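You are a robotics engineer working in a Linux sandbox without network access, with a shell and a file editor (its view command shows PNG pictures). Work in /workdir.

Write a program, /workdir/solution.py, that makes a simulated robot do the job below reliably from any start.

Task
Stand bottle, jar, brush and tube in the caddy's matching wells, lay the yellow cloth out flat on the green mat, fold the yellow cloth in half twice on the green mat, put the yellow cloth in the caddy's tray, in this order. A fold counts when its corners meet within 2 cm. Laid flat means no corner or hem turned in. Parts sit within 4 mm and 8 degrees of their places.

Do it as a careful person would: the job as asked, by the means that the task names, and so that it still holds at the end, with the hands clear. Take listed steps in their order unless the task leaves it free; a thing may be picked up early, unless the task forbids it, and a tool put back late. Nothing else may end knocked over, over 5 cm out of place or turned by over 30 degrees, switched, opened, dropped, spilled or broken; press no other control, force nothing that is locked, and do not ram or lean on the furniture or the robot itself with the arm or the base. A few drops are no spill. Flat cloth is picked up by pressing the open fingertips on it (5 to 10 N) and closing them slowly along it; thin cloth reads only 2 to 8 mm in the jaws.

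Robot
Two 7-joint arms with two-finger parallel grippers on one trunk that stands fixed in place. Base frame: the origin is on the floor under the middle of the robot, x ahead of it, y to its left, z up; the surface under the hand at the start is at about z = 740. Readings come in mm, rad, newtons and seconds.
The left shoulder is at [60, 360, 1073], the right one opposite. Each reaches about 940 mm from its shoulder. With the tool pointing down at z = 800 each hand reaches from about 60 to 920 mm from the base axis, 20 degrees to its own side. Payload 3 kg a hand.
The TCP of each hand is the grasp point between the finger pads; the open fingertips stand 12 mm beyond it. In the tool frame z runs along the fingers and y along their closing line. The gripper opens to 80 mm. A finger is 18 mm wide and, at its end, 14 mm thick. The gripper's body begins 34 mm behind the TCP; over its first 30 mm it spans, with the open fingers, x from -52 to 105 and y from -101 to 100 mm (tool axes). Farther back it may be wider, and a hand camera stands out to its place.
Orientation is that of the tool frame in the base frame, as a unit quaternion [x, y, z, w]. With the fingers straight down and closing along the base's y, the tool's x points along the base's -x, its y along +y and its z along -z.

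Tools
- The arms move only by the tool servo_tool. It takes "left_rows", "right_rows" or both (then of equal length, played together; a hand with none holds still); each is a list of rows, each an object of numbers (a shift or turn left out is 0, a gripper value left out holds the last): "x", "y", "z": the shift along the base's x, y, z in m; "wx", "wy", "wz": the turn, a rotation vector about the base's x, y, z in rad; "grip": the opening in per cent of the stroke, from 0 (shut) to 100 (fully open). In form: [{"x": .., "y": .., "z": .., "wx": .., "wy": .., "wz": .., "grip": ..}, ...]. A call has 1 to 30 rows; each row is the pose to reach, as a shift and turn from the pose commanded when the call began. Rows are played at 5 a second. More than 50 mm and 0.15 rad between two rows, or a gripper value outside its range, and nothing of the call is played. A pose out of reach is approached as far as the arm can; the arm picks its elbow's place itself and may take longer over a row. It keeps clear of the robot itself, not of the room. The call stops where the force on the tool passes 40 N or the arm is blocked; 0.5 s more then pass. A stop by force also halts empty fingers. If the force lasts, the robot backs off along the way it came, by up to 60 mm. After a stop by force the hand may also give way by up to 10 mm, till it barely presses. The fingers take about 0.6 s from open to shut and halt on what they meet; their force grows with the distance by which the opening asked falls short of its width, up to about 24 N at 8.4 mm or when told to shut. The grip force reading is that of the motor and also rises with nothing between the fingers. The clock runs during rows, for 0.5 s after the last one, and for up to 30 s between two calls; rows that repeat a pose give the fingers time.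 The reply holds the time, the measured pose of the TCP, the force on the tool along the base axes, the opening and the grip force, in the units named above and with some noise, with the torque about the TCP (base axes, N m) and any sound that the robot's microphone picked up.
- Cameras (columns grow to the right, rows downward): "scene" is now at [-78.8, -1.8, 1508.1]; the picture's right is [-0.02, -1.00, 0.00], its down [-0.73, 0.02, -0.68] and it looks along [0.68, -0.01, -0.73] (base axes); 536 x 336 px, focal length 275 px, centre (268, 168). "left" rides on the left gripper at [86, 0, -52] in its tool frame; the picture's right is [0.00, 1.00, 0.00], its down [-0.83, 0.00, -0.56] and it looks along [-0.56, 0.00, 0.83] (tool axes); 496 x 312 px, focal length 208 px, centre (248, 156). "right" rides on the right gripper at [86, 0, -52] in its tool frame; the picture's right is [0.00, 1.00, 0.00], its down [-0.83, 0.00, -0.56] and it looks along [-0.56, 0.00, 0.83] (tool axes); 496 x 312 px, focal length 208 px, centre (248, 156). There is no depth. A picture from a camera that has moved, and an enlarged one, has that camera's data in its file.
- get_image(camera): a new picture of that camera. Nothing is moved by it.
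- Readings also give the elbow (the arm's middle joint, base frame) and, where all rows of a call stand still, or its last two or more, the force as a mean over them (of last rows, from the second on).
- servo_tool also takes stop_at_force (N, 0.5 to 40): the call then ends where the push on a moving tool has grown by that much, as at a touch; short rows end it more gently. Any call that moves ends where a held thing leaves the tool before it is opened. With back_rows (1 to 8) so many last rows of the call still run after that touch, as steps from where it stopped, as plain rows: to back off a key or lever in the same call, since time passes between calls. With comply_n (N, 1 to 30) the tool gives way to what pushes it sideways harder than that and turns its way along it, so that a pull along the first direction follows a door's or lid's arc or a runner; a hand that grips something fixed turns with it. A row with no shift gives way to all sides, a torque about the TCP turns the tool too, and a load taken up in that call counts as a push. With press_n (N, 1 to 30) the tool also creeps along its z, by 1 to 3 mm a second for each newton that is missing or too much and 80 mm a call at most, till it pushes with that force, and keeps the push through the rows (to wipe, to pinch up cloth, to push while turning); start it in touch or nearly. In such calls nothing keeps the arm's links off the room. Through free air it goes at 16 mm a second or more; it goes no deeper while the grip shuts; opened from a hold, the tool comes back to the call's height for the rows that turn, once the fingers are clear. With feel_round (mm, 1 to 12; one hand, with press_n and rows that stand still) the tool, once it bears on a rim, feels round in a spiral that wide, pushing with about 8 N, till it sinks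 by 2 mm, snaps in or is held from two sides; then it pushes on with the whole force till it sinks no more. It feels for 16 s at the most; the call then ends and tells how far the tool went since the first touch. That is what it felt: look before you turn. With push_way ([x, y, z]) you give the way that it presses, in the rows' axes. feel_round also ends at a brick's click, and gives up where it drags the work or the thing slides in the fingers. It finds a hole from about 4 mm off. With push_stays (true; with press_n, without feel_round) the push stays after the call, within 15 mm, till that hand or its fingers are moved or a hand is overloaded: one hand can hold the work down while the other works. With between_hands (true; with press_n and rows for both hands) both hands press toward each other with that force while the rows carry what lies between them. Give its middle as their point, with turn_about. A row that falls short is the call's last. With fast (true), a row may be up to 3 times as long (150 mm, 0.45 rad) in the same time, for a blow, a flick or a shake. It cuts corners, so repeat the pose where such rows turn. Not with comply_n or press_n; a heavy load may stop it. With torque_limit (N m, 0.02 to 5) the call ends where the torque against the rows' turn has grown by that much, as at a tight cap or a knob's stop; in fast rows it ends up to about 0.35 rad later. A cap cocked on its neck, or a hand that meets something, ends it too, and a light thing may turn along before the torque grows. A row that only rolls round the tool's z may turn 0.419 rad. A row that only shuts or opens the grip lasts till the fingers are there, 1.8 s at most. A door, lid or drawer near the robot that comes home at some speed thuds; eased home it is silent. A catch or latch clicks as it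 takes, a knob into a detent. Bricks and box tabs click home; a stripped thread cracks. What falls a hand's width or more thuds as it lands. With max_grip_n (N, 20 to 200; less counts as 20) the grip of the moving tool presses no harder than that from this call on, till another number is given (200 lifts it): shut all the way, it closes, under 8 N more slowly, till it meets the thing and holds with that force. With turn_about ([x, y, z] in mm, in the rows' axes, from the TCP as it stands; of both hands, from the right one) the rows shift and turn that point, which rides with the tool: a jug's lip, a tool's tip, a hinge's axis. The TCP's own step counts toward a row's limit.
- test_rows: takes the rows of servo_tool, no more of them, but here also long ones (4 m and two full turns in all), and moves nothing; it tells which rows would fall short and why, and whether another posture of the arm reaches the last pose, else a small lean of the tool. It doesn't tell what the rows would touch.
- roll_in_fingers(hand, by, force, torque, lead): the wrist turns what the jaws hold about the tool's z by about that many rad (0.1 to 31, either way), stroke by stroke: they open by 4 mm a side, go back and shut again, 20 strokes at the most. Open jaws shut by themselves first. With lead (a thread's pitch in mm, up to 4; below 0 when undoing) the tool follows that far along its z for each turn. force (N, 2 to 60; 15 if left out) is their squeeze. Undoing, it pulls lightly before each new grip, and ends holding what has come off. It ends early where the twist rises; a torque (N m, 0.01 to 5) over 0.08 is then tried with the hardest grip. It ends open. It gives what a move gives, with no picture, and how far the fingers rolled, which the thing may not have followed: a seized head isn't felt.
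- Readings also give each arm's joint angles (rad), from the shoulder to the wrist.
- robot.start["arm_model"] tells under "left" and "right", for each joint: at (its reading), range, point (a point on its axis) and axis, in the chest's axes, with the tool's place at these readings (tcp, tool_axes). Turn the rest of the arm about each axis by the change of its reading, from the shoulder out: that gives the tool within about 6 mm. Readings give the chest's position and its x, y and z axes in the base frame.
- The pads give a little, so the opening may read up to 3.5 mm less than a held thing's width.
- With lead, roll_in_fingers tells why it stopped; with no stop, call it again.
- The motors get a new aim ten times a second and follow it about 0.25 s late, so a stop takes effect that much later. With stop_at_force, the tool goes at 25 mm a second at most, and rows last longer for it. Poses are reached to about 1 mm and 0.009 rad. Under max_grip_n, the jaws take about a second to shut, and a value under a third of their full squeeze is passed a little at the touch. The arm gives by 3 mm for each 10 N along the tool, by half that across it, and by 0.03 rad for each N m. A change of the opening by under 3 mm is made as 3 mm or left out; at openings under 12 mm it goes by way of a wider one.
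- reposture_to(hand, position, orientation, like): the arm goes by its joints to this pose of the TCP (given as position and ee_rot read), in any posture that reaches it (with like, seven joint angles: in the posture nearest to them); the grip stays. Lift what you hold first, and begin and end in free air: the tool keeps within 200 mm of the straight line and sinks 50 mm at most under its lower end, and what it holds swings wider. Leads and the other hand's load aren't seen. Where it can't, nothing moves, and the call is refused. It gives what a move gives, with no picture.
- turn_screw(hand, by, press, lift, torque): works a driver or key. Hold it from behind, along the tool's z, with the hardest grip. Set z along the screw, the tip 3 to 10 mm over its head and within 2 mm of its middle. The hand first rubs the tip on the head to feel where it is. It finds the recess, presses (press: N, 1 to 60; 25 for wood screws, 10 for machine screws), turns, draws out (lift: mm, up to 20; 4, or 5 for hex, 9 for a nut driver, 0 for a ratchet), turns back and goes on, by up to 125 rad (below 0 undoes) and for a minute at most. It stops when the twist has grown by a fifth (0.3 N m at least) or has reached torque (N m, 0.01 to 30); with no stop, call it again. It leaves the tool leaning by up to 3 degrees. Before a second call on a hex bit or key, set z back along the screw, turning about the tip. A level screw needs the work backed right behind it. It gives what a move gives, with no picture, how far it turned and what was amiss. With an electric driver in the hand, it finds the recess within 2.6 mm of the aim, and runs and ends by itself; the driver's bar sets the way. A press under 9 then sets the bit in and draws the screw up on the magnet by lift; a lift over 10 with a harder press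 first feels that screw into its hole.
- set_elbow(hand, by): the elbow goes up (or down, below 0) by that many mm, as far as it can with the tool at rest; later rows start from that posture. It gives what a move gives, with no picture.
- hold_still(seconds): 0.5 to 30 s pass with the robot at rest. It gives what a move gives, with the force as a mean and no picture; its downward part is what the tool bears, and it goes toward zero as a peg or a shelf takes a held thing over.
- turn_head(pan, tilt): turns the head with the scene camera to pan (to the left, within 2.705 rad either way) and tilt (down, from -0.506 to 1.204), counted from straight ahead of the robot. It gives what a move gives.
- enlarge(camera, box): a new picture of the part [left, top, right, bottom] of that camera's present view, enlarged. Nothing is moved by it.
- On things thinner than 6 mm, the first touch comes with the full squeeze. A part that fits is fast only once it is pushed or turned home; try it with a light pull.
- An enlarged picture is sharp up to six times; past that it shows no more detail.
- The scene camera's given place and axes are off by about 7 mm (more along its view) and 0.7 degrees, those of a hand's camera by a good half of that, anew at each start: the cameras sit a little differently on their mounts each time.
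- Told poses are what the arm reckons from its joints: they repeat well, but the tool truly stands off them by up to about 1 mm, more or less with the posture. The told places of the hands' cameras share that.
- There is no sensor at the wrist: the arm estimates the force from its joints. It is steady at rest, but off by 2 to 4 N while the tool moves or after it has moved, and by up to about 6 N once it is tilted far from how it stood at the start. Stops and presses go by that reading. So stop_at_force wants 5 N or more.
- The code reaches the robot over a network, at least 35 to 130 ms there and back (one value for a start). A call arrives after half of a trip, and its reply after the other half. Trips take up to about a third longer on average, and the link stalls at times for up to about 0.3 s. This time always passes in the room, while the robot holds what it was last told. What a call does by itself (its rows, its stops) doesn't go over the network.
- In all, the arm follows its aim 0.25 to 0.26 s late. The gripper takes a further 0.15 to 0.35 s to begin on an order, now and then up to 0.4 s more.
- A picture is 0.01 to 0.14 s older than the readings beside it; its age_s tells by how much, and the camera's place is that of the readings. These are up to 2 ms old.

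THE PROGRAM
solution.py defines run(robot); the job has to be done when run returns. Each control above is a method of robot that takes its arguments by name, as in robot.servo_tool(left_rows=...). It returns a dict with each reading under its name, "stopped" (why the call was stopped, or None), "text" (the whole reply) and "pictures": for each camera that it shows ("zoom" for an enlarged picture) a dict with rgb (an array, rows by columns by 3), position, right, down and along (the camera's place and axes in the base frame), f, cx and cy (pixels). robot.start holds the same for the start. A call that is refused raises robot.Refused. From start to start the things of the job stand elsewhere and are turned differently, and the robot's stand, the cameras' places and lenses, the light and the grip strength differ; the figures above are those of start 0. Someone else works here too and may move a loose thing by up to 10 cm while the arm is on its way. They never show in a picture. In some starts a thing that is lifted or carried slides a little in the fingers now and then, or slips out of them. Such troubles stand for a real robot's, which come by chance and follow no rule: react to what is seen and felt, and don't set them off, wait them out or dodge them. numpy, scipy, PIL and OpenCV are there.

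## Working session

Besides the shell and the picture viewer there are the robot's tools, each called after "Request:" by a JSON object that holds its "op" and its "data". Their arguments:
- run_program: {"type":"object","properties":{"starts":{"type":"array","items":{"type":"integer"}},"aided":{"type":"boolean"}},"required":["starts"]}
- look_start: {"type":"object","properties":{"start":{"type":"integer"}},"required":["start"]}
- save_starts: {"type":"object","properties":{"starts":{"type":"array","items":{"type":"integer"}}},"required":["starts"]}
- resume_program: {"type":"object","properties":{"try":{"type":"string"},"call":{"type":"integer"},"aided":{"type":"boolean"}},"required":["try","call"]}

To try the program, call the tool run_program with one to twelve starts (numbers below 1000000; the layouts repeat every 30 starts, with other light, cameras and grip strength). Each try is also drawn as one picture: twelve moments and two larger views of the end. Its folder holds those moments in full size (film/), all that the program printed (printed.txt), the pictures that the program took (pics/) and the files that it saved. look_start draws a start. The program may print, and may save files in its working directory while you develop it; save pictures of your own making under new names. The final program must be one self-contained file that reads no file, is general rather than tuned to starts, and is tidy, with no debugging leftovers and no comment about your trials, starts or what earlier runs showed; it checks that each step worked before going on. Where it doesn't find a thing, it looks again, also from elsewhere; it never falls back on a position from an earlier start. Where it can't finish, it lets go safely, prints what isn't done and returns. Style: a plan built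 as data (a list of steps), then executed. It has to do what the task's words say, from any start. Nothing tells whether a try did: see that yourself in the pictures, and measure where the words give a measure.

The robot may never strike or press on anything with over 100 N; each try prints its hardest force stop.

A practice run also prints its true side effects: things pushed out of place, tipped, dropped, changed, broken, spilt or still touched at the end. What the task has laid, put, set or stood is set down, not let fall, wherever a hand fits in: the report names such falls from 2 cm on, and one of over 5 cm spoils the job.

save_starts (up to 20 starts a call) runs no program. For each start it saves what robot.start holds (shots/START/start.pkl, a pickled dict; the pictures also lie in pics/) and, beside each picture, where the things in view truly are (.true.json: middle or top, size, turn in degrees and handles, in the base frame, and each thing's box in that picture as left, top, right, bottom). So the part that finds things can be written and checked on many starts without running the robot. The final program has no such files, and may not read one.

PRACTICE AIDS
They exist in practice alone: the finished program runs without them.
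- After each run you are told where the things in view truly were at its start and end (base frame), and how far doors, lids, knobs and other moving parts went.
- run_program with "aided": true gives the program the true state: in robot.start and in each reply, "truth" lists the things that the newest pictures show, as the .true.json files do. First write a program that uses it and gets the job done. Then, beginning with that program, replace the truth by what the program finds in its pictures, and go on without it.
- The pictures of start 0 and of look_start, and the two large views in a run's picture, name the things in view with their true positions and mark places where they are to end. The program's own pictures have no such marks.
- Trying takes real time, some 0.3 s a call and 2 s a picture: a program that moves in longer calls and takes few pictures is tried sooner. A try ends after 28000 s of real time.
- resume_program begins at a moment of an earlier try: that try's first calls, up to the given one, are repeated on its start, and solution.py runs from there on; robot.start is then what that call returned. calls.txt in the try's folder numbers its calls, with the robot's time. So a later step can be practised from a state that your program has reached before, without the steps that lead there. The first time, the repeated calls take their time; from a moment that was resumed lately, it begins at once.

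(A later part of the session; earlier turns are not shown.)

```bash
cd /workdir && cat src/10_base.py
```

```text
"""Stands four things in a caddy's wells, then spreads a cloth on a mat, folds it twice and lays it in the tray.

Lengths are in mm and angles in rad, in the base frame. A pose is (x, y, z, lean x, lean y, yaw): the fingers
point down, are turned by the yaw (0: closing along y, camera towards the robot) and then lean that way.
"""
from contextlib import suppress
from dataclasses import dataclass, replace
from functools import cached_property, partial
from typing import Callable

import cv2
import numpy as np
from scipy import ndimage, optimize
from scipy.spatial.transform import Rotation

LEFT, RIGHT = "left", "right"
HANDS = (LEFT, RIGHT)
OTHER = {LEFT: RIGHT, RIGHT: LEFT}
UP = np.array([0.0, 0.0, 1.0])
TABLE = 740.0
FINGERTIP = 12.0
STROKE = 80.0
SHOULDER = {LEFT: np.array([60.0, 360.0, 1073.0]), RIGHT: np.array([60.0, -360.0, 1073.0])}
PARKING = {LEFT: (450.0, 400.0, 1050.0), RIGHT: (480.0, -450.0, 1050.0)}
YAW_RANGE = {LEFT: (-3.45, 1.9), RIGHT: (-1.9, 3.45)}
FINGERS_DOWN = Rotation.from_quat([0, 1, 0, 0])


class Setback(Exception):
    """A step went otherwise than meant; it may be tried again."""


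# ---------------------------------------------------------------- geometry

def unit(vector):
    return np.asarray(vector, float) / np.linalg.norm(vector)


def heading(vector):
    return float(np.arctan2(vector[1], vector[0]))


def towards(angle):
    return np.array([np.cos(angle), np.sin(angle), 0.0])


def wrapped(angle):
    return (angle + np.pi) % (2 * np.pi) - np.pi


def level(point, z):
    return np.array([point[0], point[1], z], float)


def apart(a, b):
    """The distance of two points as seen from above."""
    return float(np.hypot(a[0] - b[0], a[1] - b[1]))


def pose(point, yaw, lean=0.0, lean_heading=0.0):
    return np.r_[point, lean * towards(lean_heading)[:2], yaw]


def shifted(p, shift):
    return np.r_[p[:3] + shift, p[3:]]


def rotation(p):
    return Rotation.from_rotvec([p[4], -p[3], 0]) * Rotation.from_euler("z", p[5]) * FINGERS_DOWN


def bearing(hand, point):
    return heading(np.asarray(point)[:2] - SHOULDER[hand][:2])


def within_reach(hand, p):
    """The wrist lies 207 mm behind the TCP and 88 mm to its side, at most 700 mm from the shoulder."""
    axis = rotation(p).apply(UP)
    arm = p[:3] - 207 * axis - SHOULDER[hand]
    along = arm @ axis
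    return np.hypot(np.linalg.norm(arm - along * axis) - 88, along) < 700


def reaching(hand, p):
    """The pose, with the fingers leant away from the shoulder as little as the arm needs to get there."""
    for lean in np.arange(0, 1.2, 0.03):
        leant = p + pose(np.zeros(3), 0.0, lean, bearing(hand, p))
        if within_reach(hand, leant):
            return leant
    raise Setback(f"a place is beyond the reach of the {hand} hand")


def yaw_choices(hand, point, yaw, period=2 * np.pi):
    """The turns that equal the yaw up to the period and that the wrist can make at this point."""
    low, high = bearing(hand, point) + np.array(YAW_RANGE[hand])
    return [y for y in yaw + period * np.arange(-5, 6) if low <= y <= high]


@dataclass
class Frame:
    """A level frame: u runs along its heading, v to the left of that, heights count from the table."""
    origin: np.ndarray
    angle: float

    @property
    def u(self):
        return towards(self.angle)

    @property
    def v(self):
        return towards(self.angle + np.pi / 2)

    def at(self, u, v, height=0.0):
        u, v, height = (np.asarray(a, float)[..., None] for a in (u, v, height))
        return level(self.origin, TABLE) + u * self.u + v * self.v + height * UP

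    def local(self, point):
        offset = np.asarray(point)[..., :2] - self.origin[:2]
        return np.stack([offset @ self.u[:2], offset @ self.v[:2]], -1)


# ---------------------------------------------------------------- arms

class Arms:
    """Moves the hands along paths of poses and keeps the newest readings."""

    def __init__(self, robot):
        self.robot = robot
        self.readings = robot.start
        self.yaw = {hand: 0.0 for hand in HANDS}
        self.grip_limit = 200

    def position(self, hand):
        return np.array(self.readings[f"{hand}_position"], float)

    def rotation(self, hand):
        return Rotation.from_quat(self.readings[f"{hand}_ee_rot"])

    def width(self, hand):
        return self.readings[f"{hand}_gripper_width"]

    def squeeze(self, hand):
        return self.readings[f"{hand}_grip_force"]

    def force(self, hand):
        return np.array(self.readings[f"{hand}_wrist_force"], float)

    def height(self, hand):
        return self.position(hand)[2] - TABLE

    def span(self):
        return apart(*map(self.position, HANDS))

    def holds(self, hand):
        return self.width(hand) > 0.7 and self.squeeze(hand) > 2

    def pose(self, hand):
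        axis = self.rotation(hand).apply(UP)
        p = pose(self.position(hand), 0.0, np.arccos(np.clip(-axis[2], -1, 1)), heading(axis))
        upright = Rotation.from_rotvec([-p[4], p[3], 0]) * self.rotation(hand) * FINGERS_DOWN.inv()
        p[5] = self.yaw[hand] + wrapped(upright.as_rotvec()[2] - self.yaw[hand])
        return p

    def play(self, rows, **options):
        """One call of servo_tool; gives the reason of a stop, or None."""
        self.readings = self.robot.servo_tool(**{f"{hand}_rows": r for hand, r in rows.items()}, **options)
        trace(self, rows, options)  #D
        return self.readings["stopped"]

    def jaws(self, openings, **options):
        """Goes through the openings (mm; one or a list for each hand) without moving the arms."""
        return self.play({hand: [{"grip": float(100 * w / STROKE)} for w in np.atleast_1d(widths)]
                          for hand, widths in openings.items()}, **options)

    def rest(self, seconds):
        self.readings = self.robot.hold_still(seconds=seconds)

    def move(self, paths, step=45.0, gently=False, dwell=0, opening=None, may_stop=False, **options):
        """Leads each hand through its poses, by at most step mm a row. Gives the reason of a stop, or None."""
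        ways = {hand: np.vstack([self.pose(hand), np.atleast_2d(path)]) for hand, path in paths.items()}
        costs = np.max([[self._rows_needed(a, b, step) for a, b in zip(way, way[1:])] for way in ways.values()], 0)
        marks = np.r_[0, np.cumsum(costs)]
        count = int(np.ceil(marks[-1])) + (3 if gently else 0)
        speeds = np.minimum(np.minimum(np.arange(count) + 1, count - np.arange(count)), 4 if gently else 1)
        times = marks[-1] * np.r_[0, np.cumsum(speeds) / speeds.sum(), [1] * dwell]
        samples = {hand: np.stack([np.interp(times, marks, column) for column in way.T], 1)
                   for hand, way in ways.items()}
        return self.follow(samples, opening, may_stop, **options)

    def follow(self, samples, opening=None, may_stop=False, **options):
        """Plays one row for each pose but the first, which is where the hand stands."""
        for first in range(0, max(map(len, samples.values())) - 1, 30):
            parts = {hand: np.array(poses[first:first + 31]) for hand, poses in samples.items()}
            stop = self.play({hand: [self._row(poses[0], p, (opening or {}).get(hand)) for p in poses[1:]]
                              for hand, poses in parts.items()}, **options)
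            for hand, poses in parts.items():
                self._follow_yaw(hand, poses)
            if stop and may_stop:
                return stop
            if stop or not all(self._is_at(hand, poses[-1]) for hand, poses in parts.items()):
                raise Setback(stop or "an arm fell short of its aim")
        return None

    def shift(self, hands, shift, **options):
        return self.move({hand: shifted(self.pose(hand), shift) for hand in hands}, **options)

    def _is_at(self, hand, p):
        turn = (self.rotation(hand) * rotation(p).inv()).magnitude()
        return np.linalg.norm(self.position(hand) - p[:3]) < 12 and turn < 0.1

    def _follow_yaw(self, hand, poses):
        misfits = [np.linalg.norm(p[:3] - self.position(hand))
                   + 300 * (self.rotation(hand) * rotation(p).inv()).magnitude() for p in poses]
        self.yaw[hand] = poses[int(np.argmin(misfits)), 5]

    @staticmethod
    def _rows_needed(a, b, step):
        turn = 20 * max((rotation(p + (b - a) / 20) * rotation(p).inv()).magnitude() for p in (a, (a + b) / 2, b))
        return max(np.linalg.norm(b[:3] - a[:3]) / step, turn / 0.14, 1e-3)

    @staticmethod
    def _row(start, p, opening):
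        change = np.r_[(p[:3] - start[:3]) / 1000, (rotation(p) * rotation(start).inv()).as_rotvec()]
        row = dict(zip(("x", "y", "z", "wx", "wy", "wz"), map(float, change)))
        if opening is not None:
            row["grip"] = float(100 * opening / STROKE)
        return row


# ---------------------------------------------------------------- pictures

class View:
    """A picture with its camera."""

    def __init__(self, picture, shift=0.0, white=None):
        self.rgb = np.asarray(picture["rgb"], np.float32)
        self.white = self._brightest_tone() if white is None else white
        self.position = np.array(picture["position"], float) + shift
        self.axes = np.array([picture["right"], picture["down"], picture["along"]], float)
        self.focal = picture["f"]
        self.centre = np.array([picture["cx"], picture["cy"]], float)
        self.hidden = np.zeros(self.rgb.shape[:2], np.float32)

    def _brightest_tone(self):
        light = self.rgb.sum(2)
        low, high = np.percentile(light, [85, 97])
        return np.median(self.rgb[(light >= low) & (light <= high)], 0)

    @cached_property
    def tones(self):
        """Logarithms, against white, of each pixel's lightness, of red over green and of blue over green."""
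        r, g, b = np.moveaxis(np.log((cv2.GaussianBlur(self.rgb, (0, 0), 0.6) + 6) / (self.white + 6)), -1, 0)
        return np.dstack([(r + g + b) / 3, r - g, b - g]).astype(np.float32)

    def likeness(self, tone):
        """How well each pixel fits a tone, from 0 to 1."""
        middle, spread = np.array(tone, np.float32)
        return np.exp(-0.5 * (((self.tones - middle) / spread) ** 2).sum(2))

    def project(self, points):
        seen = (np.asarray(points, float) - self.position) @ self.axes.T
        return self.centre + self.focal * seen[..., :2] / np.maximum(seen[..., 2:], 1.0)

    def rays(self, pixels):
        slopes = (np.asarray(pixels, float) - self.centre) / self.focal
        return np.concatenate([slopes, np.ones_like(slopes[..., :1])], -1) @ self.axes

    def on_level(self, pixels, z):
        rays = self.rays(pixels)
        return self.position + rays * (z - self.position[2]) / rays[..., 2:]

    def sample(self, image, points, outside=0.0):
        """The image's values where a grid of points shows in it."""
        pixels = (self.project(points) - 0.5).astype(np.float32)
        return cv2.remap(image, pixels[..., 0], pixels[..., 1], cv2.INTER_LINEAR, borderValue=(outside,) * 4)

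    def hide(self, points):
        """Marks what lies behind the hull of the points as not shown."""
        if ((points - self.position) @ self.axes[2]).min() > 20:
            cv2.fillConvexPoly(self.hidden, cv2.convexHull(self.project(points).astype(np.int32)), 1.0)

    def shows(self, points):
        return self.sample(self.hidden, points, outside=1.0) < 0.01


class Grid:
    """A square raster in a level frame, for pictures that are redrawn as seen from straight above."""

    def __init__(self, frame, half, cell):
        self.frame, self.cell = frame, cell
        self.steps = np.arange(-half, half + cell / 2, cell)

    def points(self, height):
        return self.frame.at(*np.meshgrid(self.steps, self.steps), height)

    def place(self, column_row, height=0.0):
        u, v = np.moveaxis(self.steps[0] + self.cell * np.asarray(column_row, float), -1, 0)
        return self.frame.at(u, v, height)


class Cameras:
    """Takes pictures, and corrects each hand camera's place by where it sees the finger pads."""

    PADS_APART = 94.0
    PADS_MIDDLE = np.array([-2.6, 0.2, 3.6])

    def __init__(self, arms):
        self.arms = arms
        self.error = {hand: np.zeros(3) for hand in HANDS}
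        self.white = {}

    def look(self, camera, around=None):
        """A picture; enlarged to the given points, if there are any."""
        shift = self.arms.rotation(camera).apply(self.error[camera]) if camera in HANDS else 0.0
        view = View(self.arms.robot.get_image(camera=camera)["pictures"][camera], shift, self.white.get(camera))
        if around is not None:
            pixels, size = view.project(around), view.rgb.shape[1::-1]
            box = np.r_[np.clip(pixels.min(0), 0, np.subtract(size, 20)), np.clip(pixels.max(0), 20, size)]
            reply = self.arms.robot.enlarge(camera=camera, box=[int(b) for b in box])
            view = View(reply["pictures"]["zoom"], shift, view.white)
        for hand in HANDS:
            self._hide_fingers(view, hand)
        keep(self.arms, camera, view)  #D
        return view

    def calibrate(self, hand):
        """The jaws have to be open, before a ground that is lighter than the pads, with the table in view."""
        self.error[hand] = np.zeros(3)
        self.white.pop(hand, None)
        view = self.look(hand)
        light = cv2.GaussianBlur(view.rgb.max(2), (0, 0), 0.7)
        middles, areas = [], []
        for left, right in ((95, 200), (296, 400)):
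            part = light[190:305, left:right]
            dark = ndimage.binary_opening(part < 1.3 * np.percentile(part, 5) + 22, np.ones((3, 3)))
            rows, columns = np.nonzero(largest_patch(dark))
            middles.append([columns.mean() + left + 0.5, rows.mean() + 190.5])
            areas.append(len(rows))
        rays = view.rays(middles)
        seen = view.position + rays.mean(0) * self.PADS_APART / np.linalg.norm(rays[0] - rays[1])
        error = self.PADS_MIDDLE - self.arms.rotation(hand).inv().apply(seen - self.arms.position(hand))
        shapes = np.array(areas) / (middles[1][0] - middles[0][0]) ** 2
        log("error", hand, error, shapes * 1000)  #D
        if np.linalg.norm(error) > 22 or shapes.min() < 0.034 or shapes.max() > 0.05:
            raise Setback(f"the {hand} camera does not show the finger pads clearly")
        self.error[hand], self.white[hand] = error, view.white

    def _hide_fingers(self, view, hand):
        gap = self.arms.width(hand) / 2
        for side in (-1, 1):
            tip = [(x, side * (gap + y), FINGERTIP + 2) for x in (-11, 11) for y in (-2, 17)]
            root = [(x, side * (gap + y), -30) for x in (-20, 24) for y in (-2, 40)]
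            view.hide(self.arms.position(hand) + self.arms.rotation(hand).apply(tip + root))


def largest_patch(mask):
    labels, count = ndimage.label(mask)
    return labels == 1 + np.argmax(np.bincount(labels.ravel(), minlength=2)[1:]) if count else mask
```

```bash
cd /workdir && cat src/40_shape.py src/50_hold.py
```

```text
# ---------------------------------------------------------------- the cloth's outline

SIDE = 292.0
HEM_INSET = 4.0
SIDEWAYS = {LEFT: -1.0, RIGHT: 1.0}


def across(direction):
    return np.cross(UP, direction)


@dataclass
class Pinch:
    """Where the jaws close on the cloth, the way out of it from there, and how the hand stands for that."""
    point: np.ndarray
    outward: np.ndarray
    opening: float
    yaw: float
    lean: float = 0.0

    def pose(self, height, point=None):
        return pose(level(self.point if point is None else point, TABLE + height), self.yaw, self.lean, self.yaw)


@dataclass(frozen=True)
class Grasp:
    """How both hands take the corners of an edge. The slant turns their pleats from along the edge out of it."""
    slant: float
    inset: tuple        # from the side and from the edge
    opening: float
    lean: float         # apart, for hands that are close together

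    def pinch(self, hand, edge, corner, deeper=0.0):
        """The edge is a frame with u from the left corner to the right one. The hand's camera stands outside."""
        sideways = SIDEWAYS[hand] * edge.u
        inset = np.add(self.inset, [deeper * np.tan(self.slant), deeper])
        outward = np.sin(self.slant) * sideways - np.cos(self.slant) * edge.v
        yaw = heading(np.sin(self.slant) * edge.v - np.cos(self.slant) * sideways)
        return Pinch(corner - inset[0] * sideways + inset[1] * edge.v, outward, self.opening + deeper, yaw, self.lean)


class Silhouette:
    """The yellow cloth as one picture shows it, redrawn on the table."""

    def __init__(self, view, near, half=520, cell=1.0, height=2.0):
        self.grid, self.height = Grid(Frame(near, 0.0), half, cell), height
        points = self.grid.points(height)
        red, blue = view.tones[..., 1], view.tones[..., 2]
        yellow = view.sample(np.where(red < 0.55, red - blue, 0) * (1 - view.hidden), points) > 0.6
        self.mask = ndimage.binary_fill_holes(largest_patch(ndimage.binary_opening(yellow, np.ones((3, 3)))))
        self.area = self.mask.sum() * cell ** 2
        if self.area < 400:
            raise Setback("the cloth is not in sight")
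        contours, _ = cv2.findContours(self.mask.astype(np.uint8), cv2.RETR_EXTERNAL, cv2.CHAIN_APPROX_NONE)
        cells = max(contours, key=len)[:, 0]
        self.outline = self.grid.place(cells, height)
        self.is_border = ndimage.binary_erosion(view.shows(points), iterations=4)[cells[:, 1], cells[:, 0]]
        self.inside = points[self.mask]
        self.middle = self.inside.mean(0)

    def covers(self, points):
        cells = (self.grid.frame.local(points) - self.grid.steps[0]) / self.grid.cell
        return ndimage.map_coordinates(self.mask, [cells[..., 1], cells[..., 0]], order=0)

    def tip(self, direction):
        """The point of the outline that lies farthest that way."""
        index = np.argmax(self.outline @ direction)
        if not self.is_border[index]:
            raise Setback("the end of the cloth is out of sight")
        return self.outline[index]

    def corner(self, outward, sideways):
        """Where the two edges that face these ways meet, from their last centimetres."""
        tip = self.tip(outward + sideways)
        along, aside = (self.outline - tip) @ outward, (self.outline - tip) @ sideways
        front = along[(aside < -6) & (aside > -36) & (along > -25) & self.is_border]
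        side = aside[(along < -6) & (along > -36) & (aside > -25) & self.is_border]
        if min(len(front), len(side)) < 5:
            raise Setback("a corner of the cloth is out of shape")
        return tip + np.percentile(front, 60) * outward + np.percentile(side, 60) * sideways

    def hem_pinches(self, opening=42.0, offset=66.0):
        """Pinches on the outline at some way from its tips; first those by sharp tips near the right arm."""
        disc = np.vstack([circle(np.zeros(3), radius) for radius in (8, 16, 24, 32)])
        sharpness = ndimage.gaussian_filter1d(1 - self.covers(self.outline[:, None] + disc).mean(1), 2, mode="wrap")
        peaks = sharpness == ndimage.maximum_filter1d(sharpness, int(60 / self.grid.cell), mode="wrap")
        ranked = []
        for index in np.flatnonzero(peaks):
            for way in (1, -1):
                onward = np.roll(self.outline, -index, 0)[::way]
                stretch = onward[:1 + np.argmax(np.linalg.norm(onward - self.outline[index], axis=1) > offset)]
                ring = circle(stretch[-1], 22)
                if len(stretch) > 20 and 0.2 < self.covers(ring).mean() < 0.8:
                    outward = unit(stretch[-1] - ring[self.covers(ring)].mean(0))
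                    bend = np.abs((stretch - stretch[0]) @ across(unit(stretch[-1] - stretch[0]))).max()
                    pinch = Pinch(stretch[-1] - HEM_INSET * outward, outward, opening, heading(outward) % np.pi - np.pi / 2)
                    ranked.append((sharpness[index] - bend / 150 - apart(pinch.point, SHOULDER[RIGHT]) / 1500, pinch))
        return [pinch for _, pinch in sorted(ranked, key=lambda entry: -entry[0])]

    def corner_pinch(self, tip, opening, overlap):
        """A pinch astride the tip, as near to it as each finger finds so much cloth to stand on."""
        outward = unit(tip - self.inside[np.linalg.norm(self.inside - tip, axis=1) < 55].mean(0))
        sideways = np.arange(-45.0, 46.0)
        for depth in np.arange(20, opening / 2 + overlap + 16):
            chord = sideways[self.covers(tip - depth * outward + sideways[:, None] * across(outward))]
            if len(chord) >= opening + 2 * overlap:
                break
        middle = np.clip(chord.mean(), -8, 8) if len(chord) else 0.0
        return Pinch(tip - depth * outward + middle * across(outward), outward, opening, heading(-outward))

    def quadrilateral(self):
        """The corners, counterclockwise, in which four straight lines along the outline meet."""
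        outline = self.outline[:, :2]
        corners = cv2.boxPoints(cv2.minAreaRect(outline.astype(np.float32))).astype(float)
        corners = corners[np.argsort([heading(corner - self.middle[:2]) for corner in corners])]
        for reach in (30, 10):
            lines = []
            for a, b in zip(corners, np.roll(corners, -1, 0)):
                along, off = turned(outline - a, -heading(b - a)).T
                near = outline[(np.abs(along / apart(a, b) - 0.5) < 0.36) & (np.abs(off) < reach)]
                if len(near) < 20:
                    raise Setback("the cloth has no four straight edges")
                dx, dy, x, y = cv2.fitLine(near.astype(np.float32), cv2.DIST_HUBER, 0, 0.01, 0.01).ravel()
                lines.append(np.cross([x, y, 1], [x + dx, y + dy, 1]))
            meetings = np.cross(np.roll(lines, 1, 0), lines)
            corners = meetings[:, :2] / meetings[:, 2:]
        return np.c_[corners, np.full(4, TABLE + self.height)]

    def strays(self, corners):
        """How far the outline strays from the quadrilateral."""
        polygon = corners[:, :2].astype(np.float32)
        return max(abs(cv2.pointPolygonTest(polygon, (float(x), float(y)), True)) for x, y, _ in self.outline[::3])

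    def gaps(self, corners):
        """How far the outline stays from each corner."""
        return np.linalg.norm(self.outline - corners[:, None], axis=2).min(1)


# ---------------------------------------------------------------- holding the cloth

AHEAD, LEFTWARD = towards(0.0), towards(np.pi / 2)
PRESS = 10.0
SINGLE_PLEAT = 2.8
ASTRIDE = Grasp(np.pi / 4, (21.5, 21.5), 40.0, 0.12)
CURTAIN = replace(ASTRIDE, slant=0.58)
CREASE_OPENING = 50.0
CREASE_INSET = 16.0


def edge_between(corners):
    return Frame(corners[LEFT], heading(corners[RIGHT] - corners[LEFT]))


def abreast(frame, span, profile):
    """Ways for both hands, on either side of the frame's origin, through (v, height) pairs."""
    return {hand: [frame.at(SIDEWAYS[hand] * span / 2, v, height) for v, height in profile] for hand in HANDS}


class Holding:
    """Pinches the cloth up from the table, carries it and lets it go."""

    def __init__(self, bench):
        self.bench, self.arms, self.cameras = bench, bench.arms, bench.cameras
        self.held = {}

    def look(self, hand, near, half, cell=1.0):
        view = self.cameras.look(hand)
        true_cloth(self.bench.mat, sys._getframe(1).f_code.co_name.strip("<>"))  #D
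        return Silhouette(view, near, half, cell)

    def fitted(self, hand, pinch, beside=None):
        """The pinch, turned and leant as little as it takes to reach it and to keep clear of all; or None."""
        changes = [(askew, lean) for askew in (0.0, 0.25, -0.25, 0.5, -0.5)
                   for lean in (pinch.lean, 0.0, 0.12, -0.12, 0.24, -0.24, 0.33, -0.36, -0.5)]
        for askew, lean in sorted(changes, key=lambda change: 1.5 * abs(change[0]) + abs(change[1] - pinch.lean)):
            for yaw in yaw_choices(hand, pinch.point, pinch.yaw + askew):
                choice = replace(pinch, yaw=yaw, lean=lean)
                if within_reach(hand, choice.pose(10)) and self.bench.room(choice.pose(14), pinch.opening) > 8 and (
                        beside is None or min(gap_between({hand: choice.pose(h), OTHER[hand]: beside}) for h in (14, 62)) > 12):
                    return choice
        return None

    def pinch(self, pinches):
        """Presses the open fingertips on the cloth and closes them along it. Gives the hands that caught nothing."""
        openings = {hand: p.opening for hand, p in pinches.items()}
        self.arms.move({hand: p.pose(42) for hand, p in pinches.items()}, step=20, opening=openings)
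        self.arms.move({hand: p.pose(22) for hand, p in pinches.items()}, step=5, stop_at_force=15, may_stop=True)
        self.arms.jaws({hand: [opening] * 6 for hand, opening in openings.items()}, press_n=PRESS)
        zs = [self.arms.height(hand) for hand in pinches]  #D
        self.arms.jaws({hand: [0, 0] for hand in pinches}, press_n=PRESS, max_grip_n=20)
        self.arms.shift(pinches, 10 * UP, step=5, may_stop=True)
        self.arms.jaws({hand: [0, 0] for hand in pinches}, max_grip_n=200)
        self.cameras.look("scene"); true_cloth(self.bench.mat, "pinched")  #D
        for z, (hand, p) in zip(zs, pinches.items()): log(" pinch", hand, self.arms.readings["time"], self.bench.mat.local(p.point), p.opening, "lean", p.lean, "z", z, "w", self.arms.width(hand), self.arms.squeeze(hand), "OK" if self.arms.holds(hand) else "MISS")  #D
        self.held.update({hand: p for hand, p in pinches.items() if self.arms.holds(hand)})
        return [hand for hand in pinches if hand not in self.held]

    def take_tip(self, hand, near, direction):
        """Pinches astride the tip that points that way, further in after each miss."""
        pinch = Pinch(near, direction, STROKE, heading(-direction))
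        for attempt in range(3):
            for height, half in ((150, 200), (70, 90))[min(attempt, 1):]:
                self.bench.travel({hand: reaching(hand, pinch.pose(height))})
                cloth = self.look(hand, pinch.point, half)
                pinch = cloth.corner_pinch(cloth.tip(direction), 40 + 6 * attempt, 10 + 3 * attempt)
                log(" tip", self.bench.mat.local(pinch.point), round(np.degrees(heading(pinch.outward))), round(apart(pinch.point, self.arms.position(OTHER[hand]))))  #D
                pinch = self.fitted(hand, pinch, beside=self.arms.pose(OTHER[hand]))
                if pinch is None:
                    raise Setback("a tip of the cloth lies out of reach")
            if not self.pinch({hand: pinch}):
                return
        raise Setback("a tip of the cloth could not be pinched up")

    def fitted_together(self, pinches):
        pinches = dict(pinches)
        for hand in pinches:
            beside = pinches[OTHER[hand]].pose(14) if OTHER[hand] in pinches else self.arms.pose(OTHER[hand])
            pinches[hand] = self.fitted(hand, pinches[hand], beside)
            if pinches[hand] is None:
                raise Setback("the cloth lies out of reach")
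        return pinches

    def take(self, pinches, height, aim):
        """Hovers over the pinches, aims each of them anew from its picture and pinches; again after a miss."""
        for attempt in range(4):
            hovering = {hand: reaching(hand, p.pose(height)) for hand, p in self.fitted_together(pinches).items()}
            self.bench.travel(hovering, dict.fromkeys(pinches, 60))
            aimed = {hand: aim(hand, p, attempt) for hand, p in pinches.items()}
            if any(apart(aimed[hand].point, pinches[hand].point) > 35 for hand in aimed):
                raise Setback("the cloth is no longer where it lay")
            pinches = {hand: aimed[hand] for hand in self.pinch(self.fitted_together(aimed))}
            if not pinches:
                return
        raise Setback("the cloth could not be pinched up")

    def take_edge(self, corners):
        """Pinches astride both corners of an edge."""
        edge = edge_between(corners)

        def aim(hand, pinch, attempt):
            corner = self.look(hand, pinch.point + 30 * pinch.outward, 70, 0.5).corner(-edge.v, SIDEWAYS[hand] * edge.u)
            return ASTRIDE.pinch(hand, edge, corner, 3 * attempt)

        self.take({hand: ASTRIDE.pinch(hand, edge, corner) for hand, corner in corners.items()}, 62, aim)

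    def holding_pose(self, hand, point):
        return reaching(hand, self.held[hand].pose(point[2] - TABLE, point))

    def carry(self, ways, step=40.0):
        """Leads the holding hands through points."""
        self.arms.move({hand: [self.holding_pose(hand, point) for point in way] for hand, way in ways.items()},
                       step=step, gently=True)
        self.check_hold()

    def check_hold(self):
        if not all(self.arms.holds(hand) for hand in self.held):
            raise Setback("the cloth slipped out of the fingers")

    def lead(self, stations, span, step=35.0):
        """Leads the edge that both hands hold through stations: each a frame at the edge's middle and a height."""
        paths = {hand: [] for hand in HANDS}
        for edge, height in stations:
            for hand, (point,) in abreast(edge, span, [(0, height)]).items():
                held, aim = self.held[hand], CURTAIN.pinch(hand, edge, point)
                held.yaw, held.lean, held.outward = held.yaw + wrapped(aim.yaw - held.yaw), aim.lean, aim.outward
                paths[hand].append(self.holding_pose(hand, point))
        self.arms.move(paths, step=step, gently=True)
        self.check_hold()

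    def swing_round(self, frame):
        """Lifts the edge that both hands hold and swings it round, along an arc, till it lies along the frame's u."""
        ends = {hand: self.arms.position(hand) for hand in HANDS}
        edge = edge_between(ends)
        start, turn = (ends[LEFT] + ends[RIGHT]) / 2 + 50 * edge.v, wrapped(frame.angle - edge.angle)
        self.lead([(Frame(start + t * (frame.origin - start), edge.angle + t * turn), 300) for t in np.linspace(0, 1, 7)],
                  np.clip(self.arms.span(), 185, 220))

    def stretch(self, most):
        """Draws the right hand away from the left till the cloth is taut, and gives their distance."""
        away = unit(level(self.arms.position(RIGHT) - self.arms.position(LEFT), 0))
        farthest = reaching(RIGHT, shifted(self.arms.pose(RIGHT), (most - self.arms.span()) * away))
        self.arms.move({RIGHT: farthest}, step=5, stop_at_force=6, may_stop=True)
        log(" stretch", self.arms.readings["time"], self.arms.span())  #D
        self.check_hold()
        return self.arms.span()

    def flick(self, ways):
        """Goes through the points row by row, quickly and without turning the hands, so that the cloth swings."""
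        samples = {}
        for hand, way in ways.items():
            farthest = max(way, key=lambda point: apart(point, SHOULDER[hand]))
            samples[hand] = [np.r_[point, self.holding_pose(hand, farthest)[3:]] for point in way]
        self.arms.move({hand: poses[0] for hand, poses in samples.items()}, step=25, gently=True)
        self.arms.rest(2.0)
        self.cameras.look("scene"); true_cloth(self.bench.mat, "preflick"); swing_test(self, samples)  #D
        self.arms.follow(samples, fast=True)
        self.check_hold()

    def unpinch(self, press=6.0):
        """Sets the fingertips down and spreads the pleats out flat again, outwards, as the jaws open."""
        self.arms.jaws({hand: [0] * 6 for hand in self.held}, press_n=press)
        self.cameras.look("scene"); true_cloth(self.bench.mat, "landed")  #D
        rows = {hand: [dict(zip("xyz", map(float, (width - 4) / 2000 * p.outward)), grip=float(100 * width / STROKE))
                       for width in np.linspace(13, p.opening + 4, 8)] for hand, p in self.held.items()}
        self.arms.play(rows, press_n=press)
        self.arms.shift(self.held, 45 * UP, step=15)
        self.held = {}

    def wipe_off(self, direction):
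        """Opens the jaws and goes on, so that the rear finger lays the pleat over."""
        for way, opening in ((8, 16), (12, 40), (35, 40)):
            self.arms.move({hand: self.holding_pose(hand, self.arms.position(hand) + way * direction) for hand in self.held},
                           step=8, opening=dict.fromkeys(self.held, opening))
        self.arms.shift(self.held, 45 * UP, step=15)
        self.held = {}

    def release(self, *hands):
        self.arms.jaws(dict.fromkeys(hands, 60))
        self.held = {hand: pinch for hand, pinch in self.held.items() if hand not in hands}

    def let_go(self):
        """Puts down on the mat what the hands still hold, and takes them aside."""
        self.held = {hand: pinch for hand, pinch in self.held.items() if self.arms.holds(hand)}
        self.bench.park(*(hand for hand in HANDS if hand not in self.held))
        if self.held:
            with suppress(Setback):
                if max(map(self.arms.height, self.held)) > 120:
                    self._bring_over_mat()
            with suppress(Setback):
                self.arms.shift(self.held, (min(map(self.arms.height, self.held)) - 30) * -UP, step=5, stop_at_force=10)
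            self.release(*self.held)
            self.bench.park(*HANDS)

    def _bring_over_mat(self):
        lane = Frame(self.bench.mat.at(-150, 0), self.bench.mat.angle)
        if len(self.held) == 1:
            (hand,) = self.held
            self.carry({hand: [level(self.arms.position(hand), TABLE + 380), lane.at(0, 40, 380), lane.at(0, -60, 100)]})
        else:
            self.swing_round(Frame(lane.at(0, 80), lane.angle))
            self.carry(abreast(lane, self.arms.span(), [(-100, 60)]))
```

```bash
cd /workdir && cat src/60_fold.py src/90_run.py
```

```text
# ---------------------------------------------------------------- spreading, folding and putting away the cloth

# Ways of the hands across the mat, as (v, height).
FLICK = [(-70, 300), (5, 300), (80, 300), (60, 290), (20, 170), (-30, 125), (-70, 90), (-105, 55)]
UP_OVER_THE_EDGE = [(-225, 100), (-150, 55), (-29, 22)]


class Folding(Holding):
    """All edges are laid towards the mat's near side, with the left hand at the caddy's end."""

    def __init__(self, bench):
        super().__init__(bench)
        self.cloth = None
        self.flicks = 0

    def lane(self, u):
        return Frame(self.bench.mat.at(u, 0), self.bench.mat.angle)

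    def survey(self):
        mat = self.bench.mat
        self.bench.park(LEFT) if self.arms.span() > 320 else self.bench.park(*HANDS)
        self.bench.travel({RIGHT: pose(mat.at(-130, -150, 330), mat.angle + np.pi / 2)})
        cloth = Silhouette(self.cameras.look(RIGHT), mat.origin, 600)
        margins = cloth.outline + 30 * (cloth.outline - cloth.middle) / np.linalg.norm(cloth.outline - cloth.middle, axis=1)[:, None]
        self.cloth = Silhouette(self.cameras.look(RIGHT, margins), cloth.middle, 300)
        true_cloth(mat, "survey"); shape(self)  #D
        return self.cloth

    def edge(self, outward):
        """The tips at both ends of the edge that faces that way, each for its hand."""
        return {hand: self.cloth.tip(outward + SIDEWAYS[hand] * across(outward)) for hand in HANDS}

    def is_whole(self, tips):
        """Whether the tips are the clean corners of a straight edge of full length."""
        edge = edge_between(tips)
        try:
            corners = np.array([self.cloth.corner(-edge.v, SIDEWAYS[hand] * edge.u) for hand in HANDS])
        except Setback:
            return False
        u, v = edge.local(self.cloth.outline).T
        bulge = np.abs(v[(u > 30) & (u < apart(*corners) - 30) & (v < 100)]).max(initial=0)
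        log(" whole", apart(*corners), self.cloth.gaps(corners), bulge)  #D
        return abs(apart(*corners) - SIDE) < 22 and self.cloth.gaps(corners).max() < 8 and bulge < 22

    def take_hem(self):
        """Pinches up the hem at some way from a corner, if it can where the cloth lies single."""
        pinches = [p for p in (self.fitted(RIGHT, p) for p in self.cloth.hem_pinches()) if p][:5]
        for number, pinch in enumerate(pinches):
            for deeper in (0, 18):
                pinch = replace(pinch, point=pinch.point - deeper * pinch.outward)
                self.bench.travel({RIGHT: reaching(RIGHT, pinch.pose(80))}, {RIGHT: pinch.opening})
                if not self.pinch({RIGHT: pinch}):
                    if self.arms.width(RIGHT) < SINGLE_PLEAT or number >= min(3, len(pinches) - 1):
                        return
                    self.release(RIGHT)
                    break
        raise Setback("the cloth could not be pinched up")

    def trail_lowest_corner(self):
        """Lets the cloth hang from the right hand and draws its lowest corner out on the mat."""
        start, top = self.arms.position(RIGHT), self.bench.mat.at(-270, 70, 420)
        self.held[RIGHT].lean = 0.0
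        self.carry({RIGHT: [level(start, TABLE + 300), level(start, TABLE + 420)]})
        self.held[RIGHT].yaw = np.pi / 2
        self.carry({RIGHT: [top]})
        self.arms.rest(1.0)
        self.cameras.look("scene"); true_cloth(self.bench.mat, "hang")  #D
        self.carry({RIGHT: [top - way * LEFTWARD - drop * UP for way, drop in ((0, 60), (50, 110), (170, 205), (335, 290))]})
        return top - 100 * LEFTWARD

    def trail_next_corner(self):
        """Draws the cloth away from the robot between both hands, so that a corner next to the left one trails."""
        lane = Frame(self.bench.mat.at(-276, -136) + 170 * LEFTWARD, heading(-LEFTWARD))
        self.held[LEFT].yaw, self.held[LEFT].lean = -np.pi / 2, 0.0
        self.carry({hand: [self.arms.position(hand) + rise * UP, lane.at(u, 40, 300)]
                    for hand, rise, u in ((LEFT, 150, 0), (RIGHT, 60, 250))})
        span = self.stretch(420) - 10
        self.cameras.look("scene"); true_cloth(self.bench.mat, "curtain")  #D
        self.carry({hand: [lane.at(u, v, height) for v, height in ((0, 260), (30, 200), (160, 140))]
                    for hand, u in ((LEFT, 0), (RIGHT, span))})
        self.held[LEFT].lean = 0.45
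        self.carry({LEFT: [lane.at(0, 262, 48)], RIGHT: [lane.at(span, 262, 25)]})
        self.release(RIGHT)
        return lane.at(170, 90)

    def find_an_edge(self):
        """Ends with two neighbouring corners of the crumpled cloth in the hands."""
        self.take_hem()
        self.take_tip(LEFT, self.trail_lowest_corner(), LEFTWARD)
        self.take_tip(RIGHT, self.trail_next_corner(), -AHEAD)

    def hang(self, frame):
        """Lets the cloth hang taut between the hands, and gives their distance."""
        self.swing_round(frame)
        return self.stretch(280) - 6

    def trail_side(self):
        """Draws the held edge towards the caddy, so that the side at the right hand trails along the near side."""
        mat = self.bench.mat

        def station(u, turn, span):
            return Frame(mat.at(u, -138) - span / 2 * towards(mat.angle - turn), mat.angle - turn)

        span = self.hang(station(80, 0.7, 230))
        self.arms.rest(1.0)
        self.cameras.look("scene"); true_cloth(self.bench.mat, "preside")  #D
        self.lead([(station(u, turn, span), height)
                   for u, turn, height in ((55, 0.75, 240), (-60, 1.1, 130), (-175, 1.5, 45), (-222, 1.62, 20))], span, 25)
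        self.unpinch()
        self.flicks = 0

    def throw_flat(self, tips):
        """Takes an edge, swings the opposite one out and lets the cloth settle."""
        lane = self.lane(-125)
        self.flicks += 1
        self.take_edge(tips)
        span = self.hang(Frame(lane.at(0, -50), lane.angle))
        self.flick(abreast(lane, span, FLICK))
        self.carry(abreast(lane, span, [(-122, 20)]), step=20)
        self.unpinch()

    def lay_out(self):
        """Does what brings the cloth nearer to lying flat, from how it lies."""
        near, side = self.edge(-self.bench.mat.v), self.edge(-self.bench.mat.u)
        is_open = self.cloth.area > 0.4 * SIDE ** 2 and self.flicks < 5
        if is_open and 0 < self.flicks < 3 and self.is_whole(side):
            log("ACT side")  #D
            return self.throw_flat(side)
        if is_open and self.flicks < 2 and self.is_whole(near):
            log("ACT near")  #D
            return self.throw_flat(near)
        self.flicks += 1
        if is_open and self.cloth.area > 0.8 * SIDE ** 2:
            log("ACT turn")  #D
            self.take_edge(near)
        else:
            log("ACT spread")  #D
            self.find_an_edge()
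        return self.trail_side()

    def corners(self, cloth):
        """The corners, from the near one at the caddy's end on, counterclockwise."""
        corners = cloth.quadrilateral()
        return np.roll(corners, -np.argmin(corners @ (self.bench.mat.u + self.bench.mat.v)), 0)

    def fold_once(self):
        """Pinches up the middle of both sides, so that the halves hang back to back, and lays them down together."""
        lane = self.lane(-125)
        near_left, near_right, far_right, far_left = self.corners(self.cloth)
        middles = {LEFT: (near_left + far_left) / 2, RIGHT: (near_right + far_right) / 2}
        crease = edge_between(middles)

        def on_crease(hand, middle, attempt=0):
            inward = -SIDEWAYS[hand] * crease.u
            return Pinch(middle + CREASE_INSET * inward, crease.v, CREASE_OPENING + 5 * attempt, heading(inward))

        def aim(hand, pinch, attempt):
            cloth = self.look(hand, pinch.point, 200)
            ends = [cloth.corner(sign * crease.v, SIDEWAYS[hand] * crease.u) for sign in (-1, 1)]
            return on_crease(hand, np.mean(ends, 0), attempt)

        self.take({hand: on_crease(hand, middle) for hand, middle in middles.items()}, 160, aim)
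        span = self.arms.span()
        self.carry({hand: [level(self.arms.position(hand), TABLE + 175)] for hand in HANDS}, step=20)
        for hand, held in self.held.items():
            held.yaw, held.lean = held.yaw + wrapped(heading(-SIDEWAYS[hand] * lane.u) - held.yaw), 0.0
        self.carry(abreast(lane, span, [(UP_OVER_THE_EDGE[0][0], 175)]), step=25)
        self.cameras.look("scene"); true_cloth(self.bench.mat, "preedge")  #D
        self.carry(abreast(lane, span, UP_OVER_THE_EDGE), step=20)
        self.cameras.look("scene"); true_cloth(self.bench.mat, "drawn")  #D
        self.wipe_off(lane.v)

    def take_across(self, place, opening):
        """Pinches up a pleat across the folded cloth, at the place that a function finds from its corners."""
        def across_at(corners, attempt=0):
            edge = Frame(corners[0], heading(corners[1] - corners[0]))
            return Pinch(place(corners, edge), -edge.u, opening + 5 * attempt, heading(edge.v))

        def aim(hand, pinch, attempt):
            self.arms.shift([hand], -45 * towards(pinch.yaw))
            return across_at(self.corners(self.look(hand, pinch.point, 200)), attempt)

        self.take({RIGHT: across_at(self.corners(self.cloth))}, 170, aim)
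        held = self.held[RIGHT]
        held.yaw, held.outward = held.yaw + wrapped(heading(self.bench.mat.v) - held.yaw), -self.bench.mat.u

    def fold_again(self):
        """Pinches up the middle of the strip and draws both hanging halves down together, towards the caddy."""
        mat = self.bench.mat
        self.take_across(lambda corners, edge: edge.at(apart(*corners[:2]) / 2, edge.local(corners)[2:, 1].mean() / 2),
                         CREASE_OPENING)
        self.carry({RIGHT: [level(self.arms.position(RIGHT), TABLE + 180)]}, step=20)
        self.carry({RIGHT: [mat.at(50, -70, 180)]}, step=25)
        self.cameras.look("scene"); true_cloth(self.bench.mat, "prelay")  #D
        self.carry({RIGHT: [mat.at(u, -70, height) for u, height in ((25, 130), (-50, 70), (-140, 35), (-185, 26))]}, step=20)
        self.cameras.look("scene"); true_cloth(self.bench.mat, "drawn")  #D
        self.wipe_off(-mat.u)

    def put_away(self):
        """Takes the packet by its back and draws it over the rim into the tray."""
        tray = self.bench.caddy
        self.take_across(lambda corners, edge: (corners[0] + corners[3]) / 2 + 38 * edge.u, 44.0)
        start = self.arms.position(RIGHT)
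        self.carry({RIGHT: [level(start, TABLE + 30), tray.at(150, -10, 58), tray.at(20, -10, 58), tray.at(-36, -10, 32)]}, step=15)
        self.cameras.look("scene"); true_cloth(self.bench.mat, "drawn")  #D
        self.unpinch()

    def expect(self, length, width, slack):
        """Looks whether the cloth lies on the mat as a rectangle of that size."""
        corners = self.survey().quadrilateral()
        sides = np.sort(np.linalg.norm(corners - np.roll(corners, 1, 0), axis=1))
        if np.abs(sides - [width, width, length, length]).max() > slack:
            raise Setback(f"the sides of the cloth measure {', '.join(f'{side:.0f}' for side in sides)} mm")
        if self.cloth.strays(corners) > slack - 4 or self.cloth.gaps(corners).max() > slack - 5:
            raise Setback("a corner or a hem of the cloth is out of line")
        if (np.abs(self.bench.mat.local(corners)) > self.bench.mat_half + 5).any():
            raise Setback("the cloth does not lie wholly on the mat")

    def check_flat(self):
        self.expect(SIDE, SIDE, 16)

    def check_half(self):
        self.expect(SIDE, SIDE / 2, 24)

    def check_quarter(self):
        self.expect(SIDE / 2, SIDE / 2, 28)

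    def check_put_away(self):
        tray = self.bench.caddy
        self.bench.park(*HANDS)
        self.bench.travel({LEFT: pose(tray.at(0, -70, 240), tray.angle + np.pi / 2)})
        self.cloth = Silhouette(self.cameras.look(LEFT), tray.origin, 300, height=FLOOR + 4)
        true_cloth(tray, "intray"); shape(self)  #D
        if np.abs(tray.local(self.cloth.outline)).max() > TRAY_HALF:
            raise Setback("the cloth does not lie within the tray")


# ---------------------------------------------------------------- the plan

TIME_LIMIT = 3000.0


@dataclass
class Step:
    """Both act and check raise a Setback where something is amiss."""
    name: str
    act: Callable
    check: Callable
    tries: int
    builds_on_last: bool = False


def make_plan(bench, stowing, folding):
    return [
        Step("find the mat and the caddy", bench.look_round, bench.survey_caddy, 4),
        *[Step(f"stand the {item.name} in its well", partial(stowing.stand, item), partial(stowing.check, item), 8)
          for item in ITEMS],
        Step("find the cloth", bench.survey_mat, folding.survey, 3),
        Step("lay the cloth out flat on the mat", folding.lay_out, folding.check_flat, 40),
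        Step("fold the cloth in half", folding.fold_once, folding.check_half, 10, builds_on_last=True),
        Step("fold the cloth in half again", folding.fold_again, folding.check_quarter, 8, builds_on_last=True),
        Step("put the cloth in the tray", folding.put_away, folding.check_put_away, 6, builds_on_last=True),
    ]


def succeeds(robot, name, *actions):
    try:
        for action in actions:
            action()
    except (Setback, robot.Refused) as trouble:
        setback(name, trouble)  #D
        return False
    return True


def execute(robot, plan, arms, recover):
    """Works through the plan. After a setback it goes back to the last step whose result is still there."""
    index = 0
    while index < len(plan) and plan[index].tries > 0 and arms.readings["time"] < TIME_LIMIT:
        step = plan[index]
        step.tries -= 1
        if succeeds(robot, step.name, step.act):
            if succeeds(robot, step.name, step.check):
                done(step.name, arms)  #D
                index += 1
                continue
        else:
            succeeds(robot, "let go", recover)
            if not step.builds_on_last and succeeds(robot, step.name, step.check):
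                index += 1
                continue
        while plan[index].builds_on_last and not succeeds(robot, plan[index - 1].name, plan[index - 1].check):
            index -= 1
    return plan[index:]


def run(robot):
    robot = prepare(robot)  #D
    bench = Bench(robot)
    stowing, folding = Stowing(bench), Folding(bench)
    plan = make_plan(bench, stowing, folding)
    plan = trimmed(plan, bench, folding)  #D
    left_over = execute(robot, plan, bench.arms, folding.let_go)
    succeeds(robot, "let go", folding.let_go)
    print("Not done: " + "; ".join(step.name for step in left_over) if left_over else "All is done.")
```

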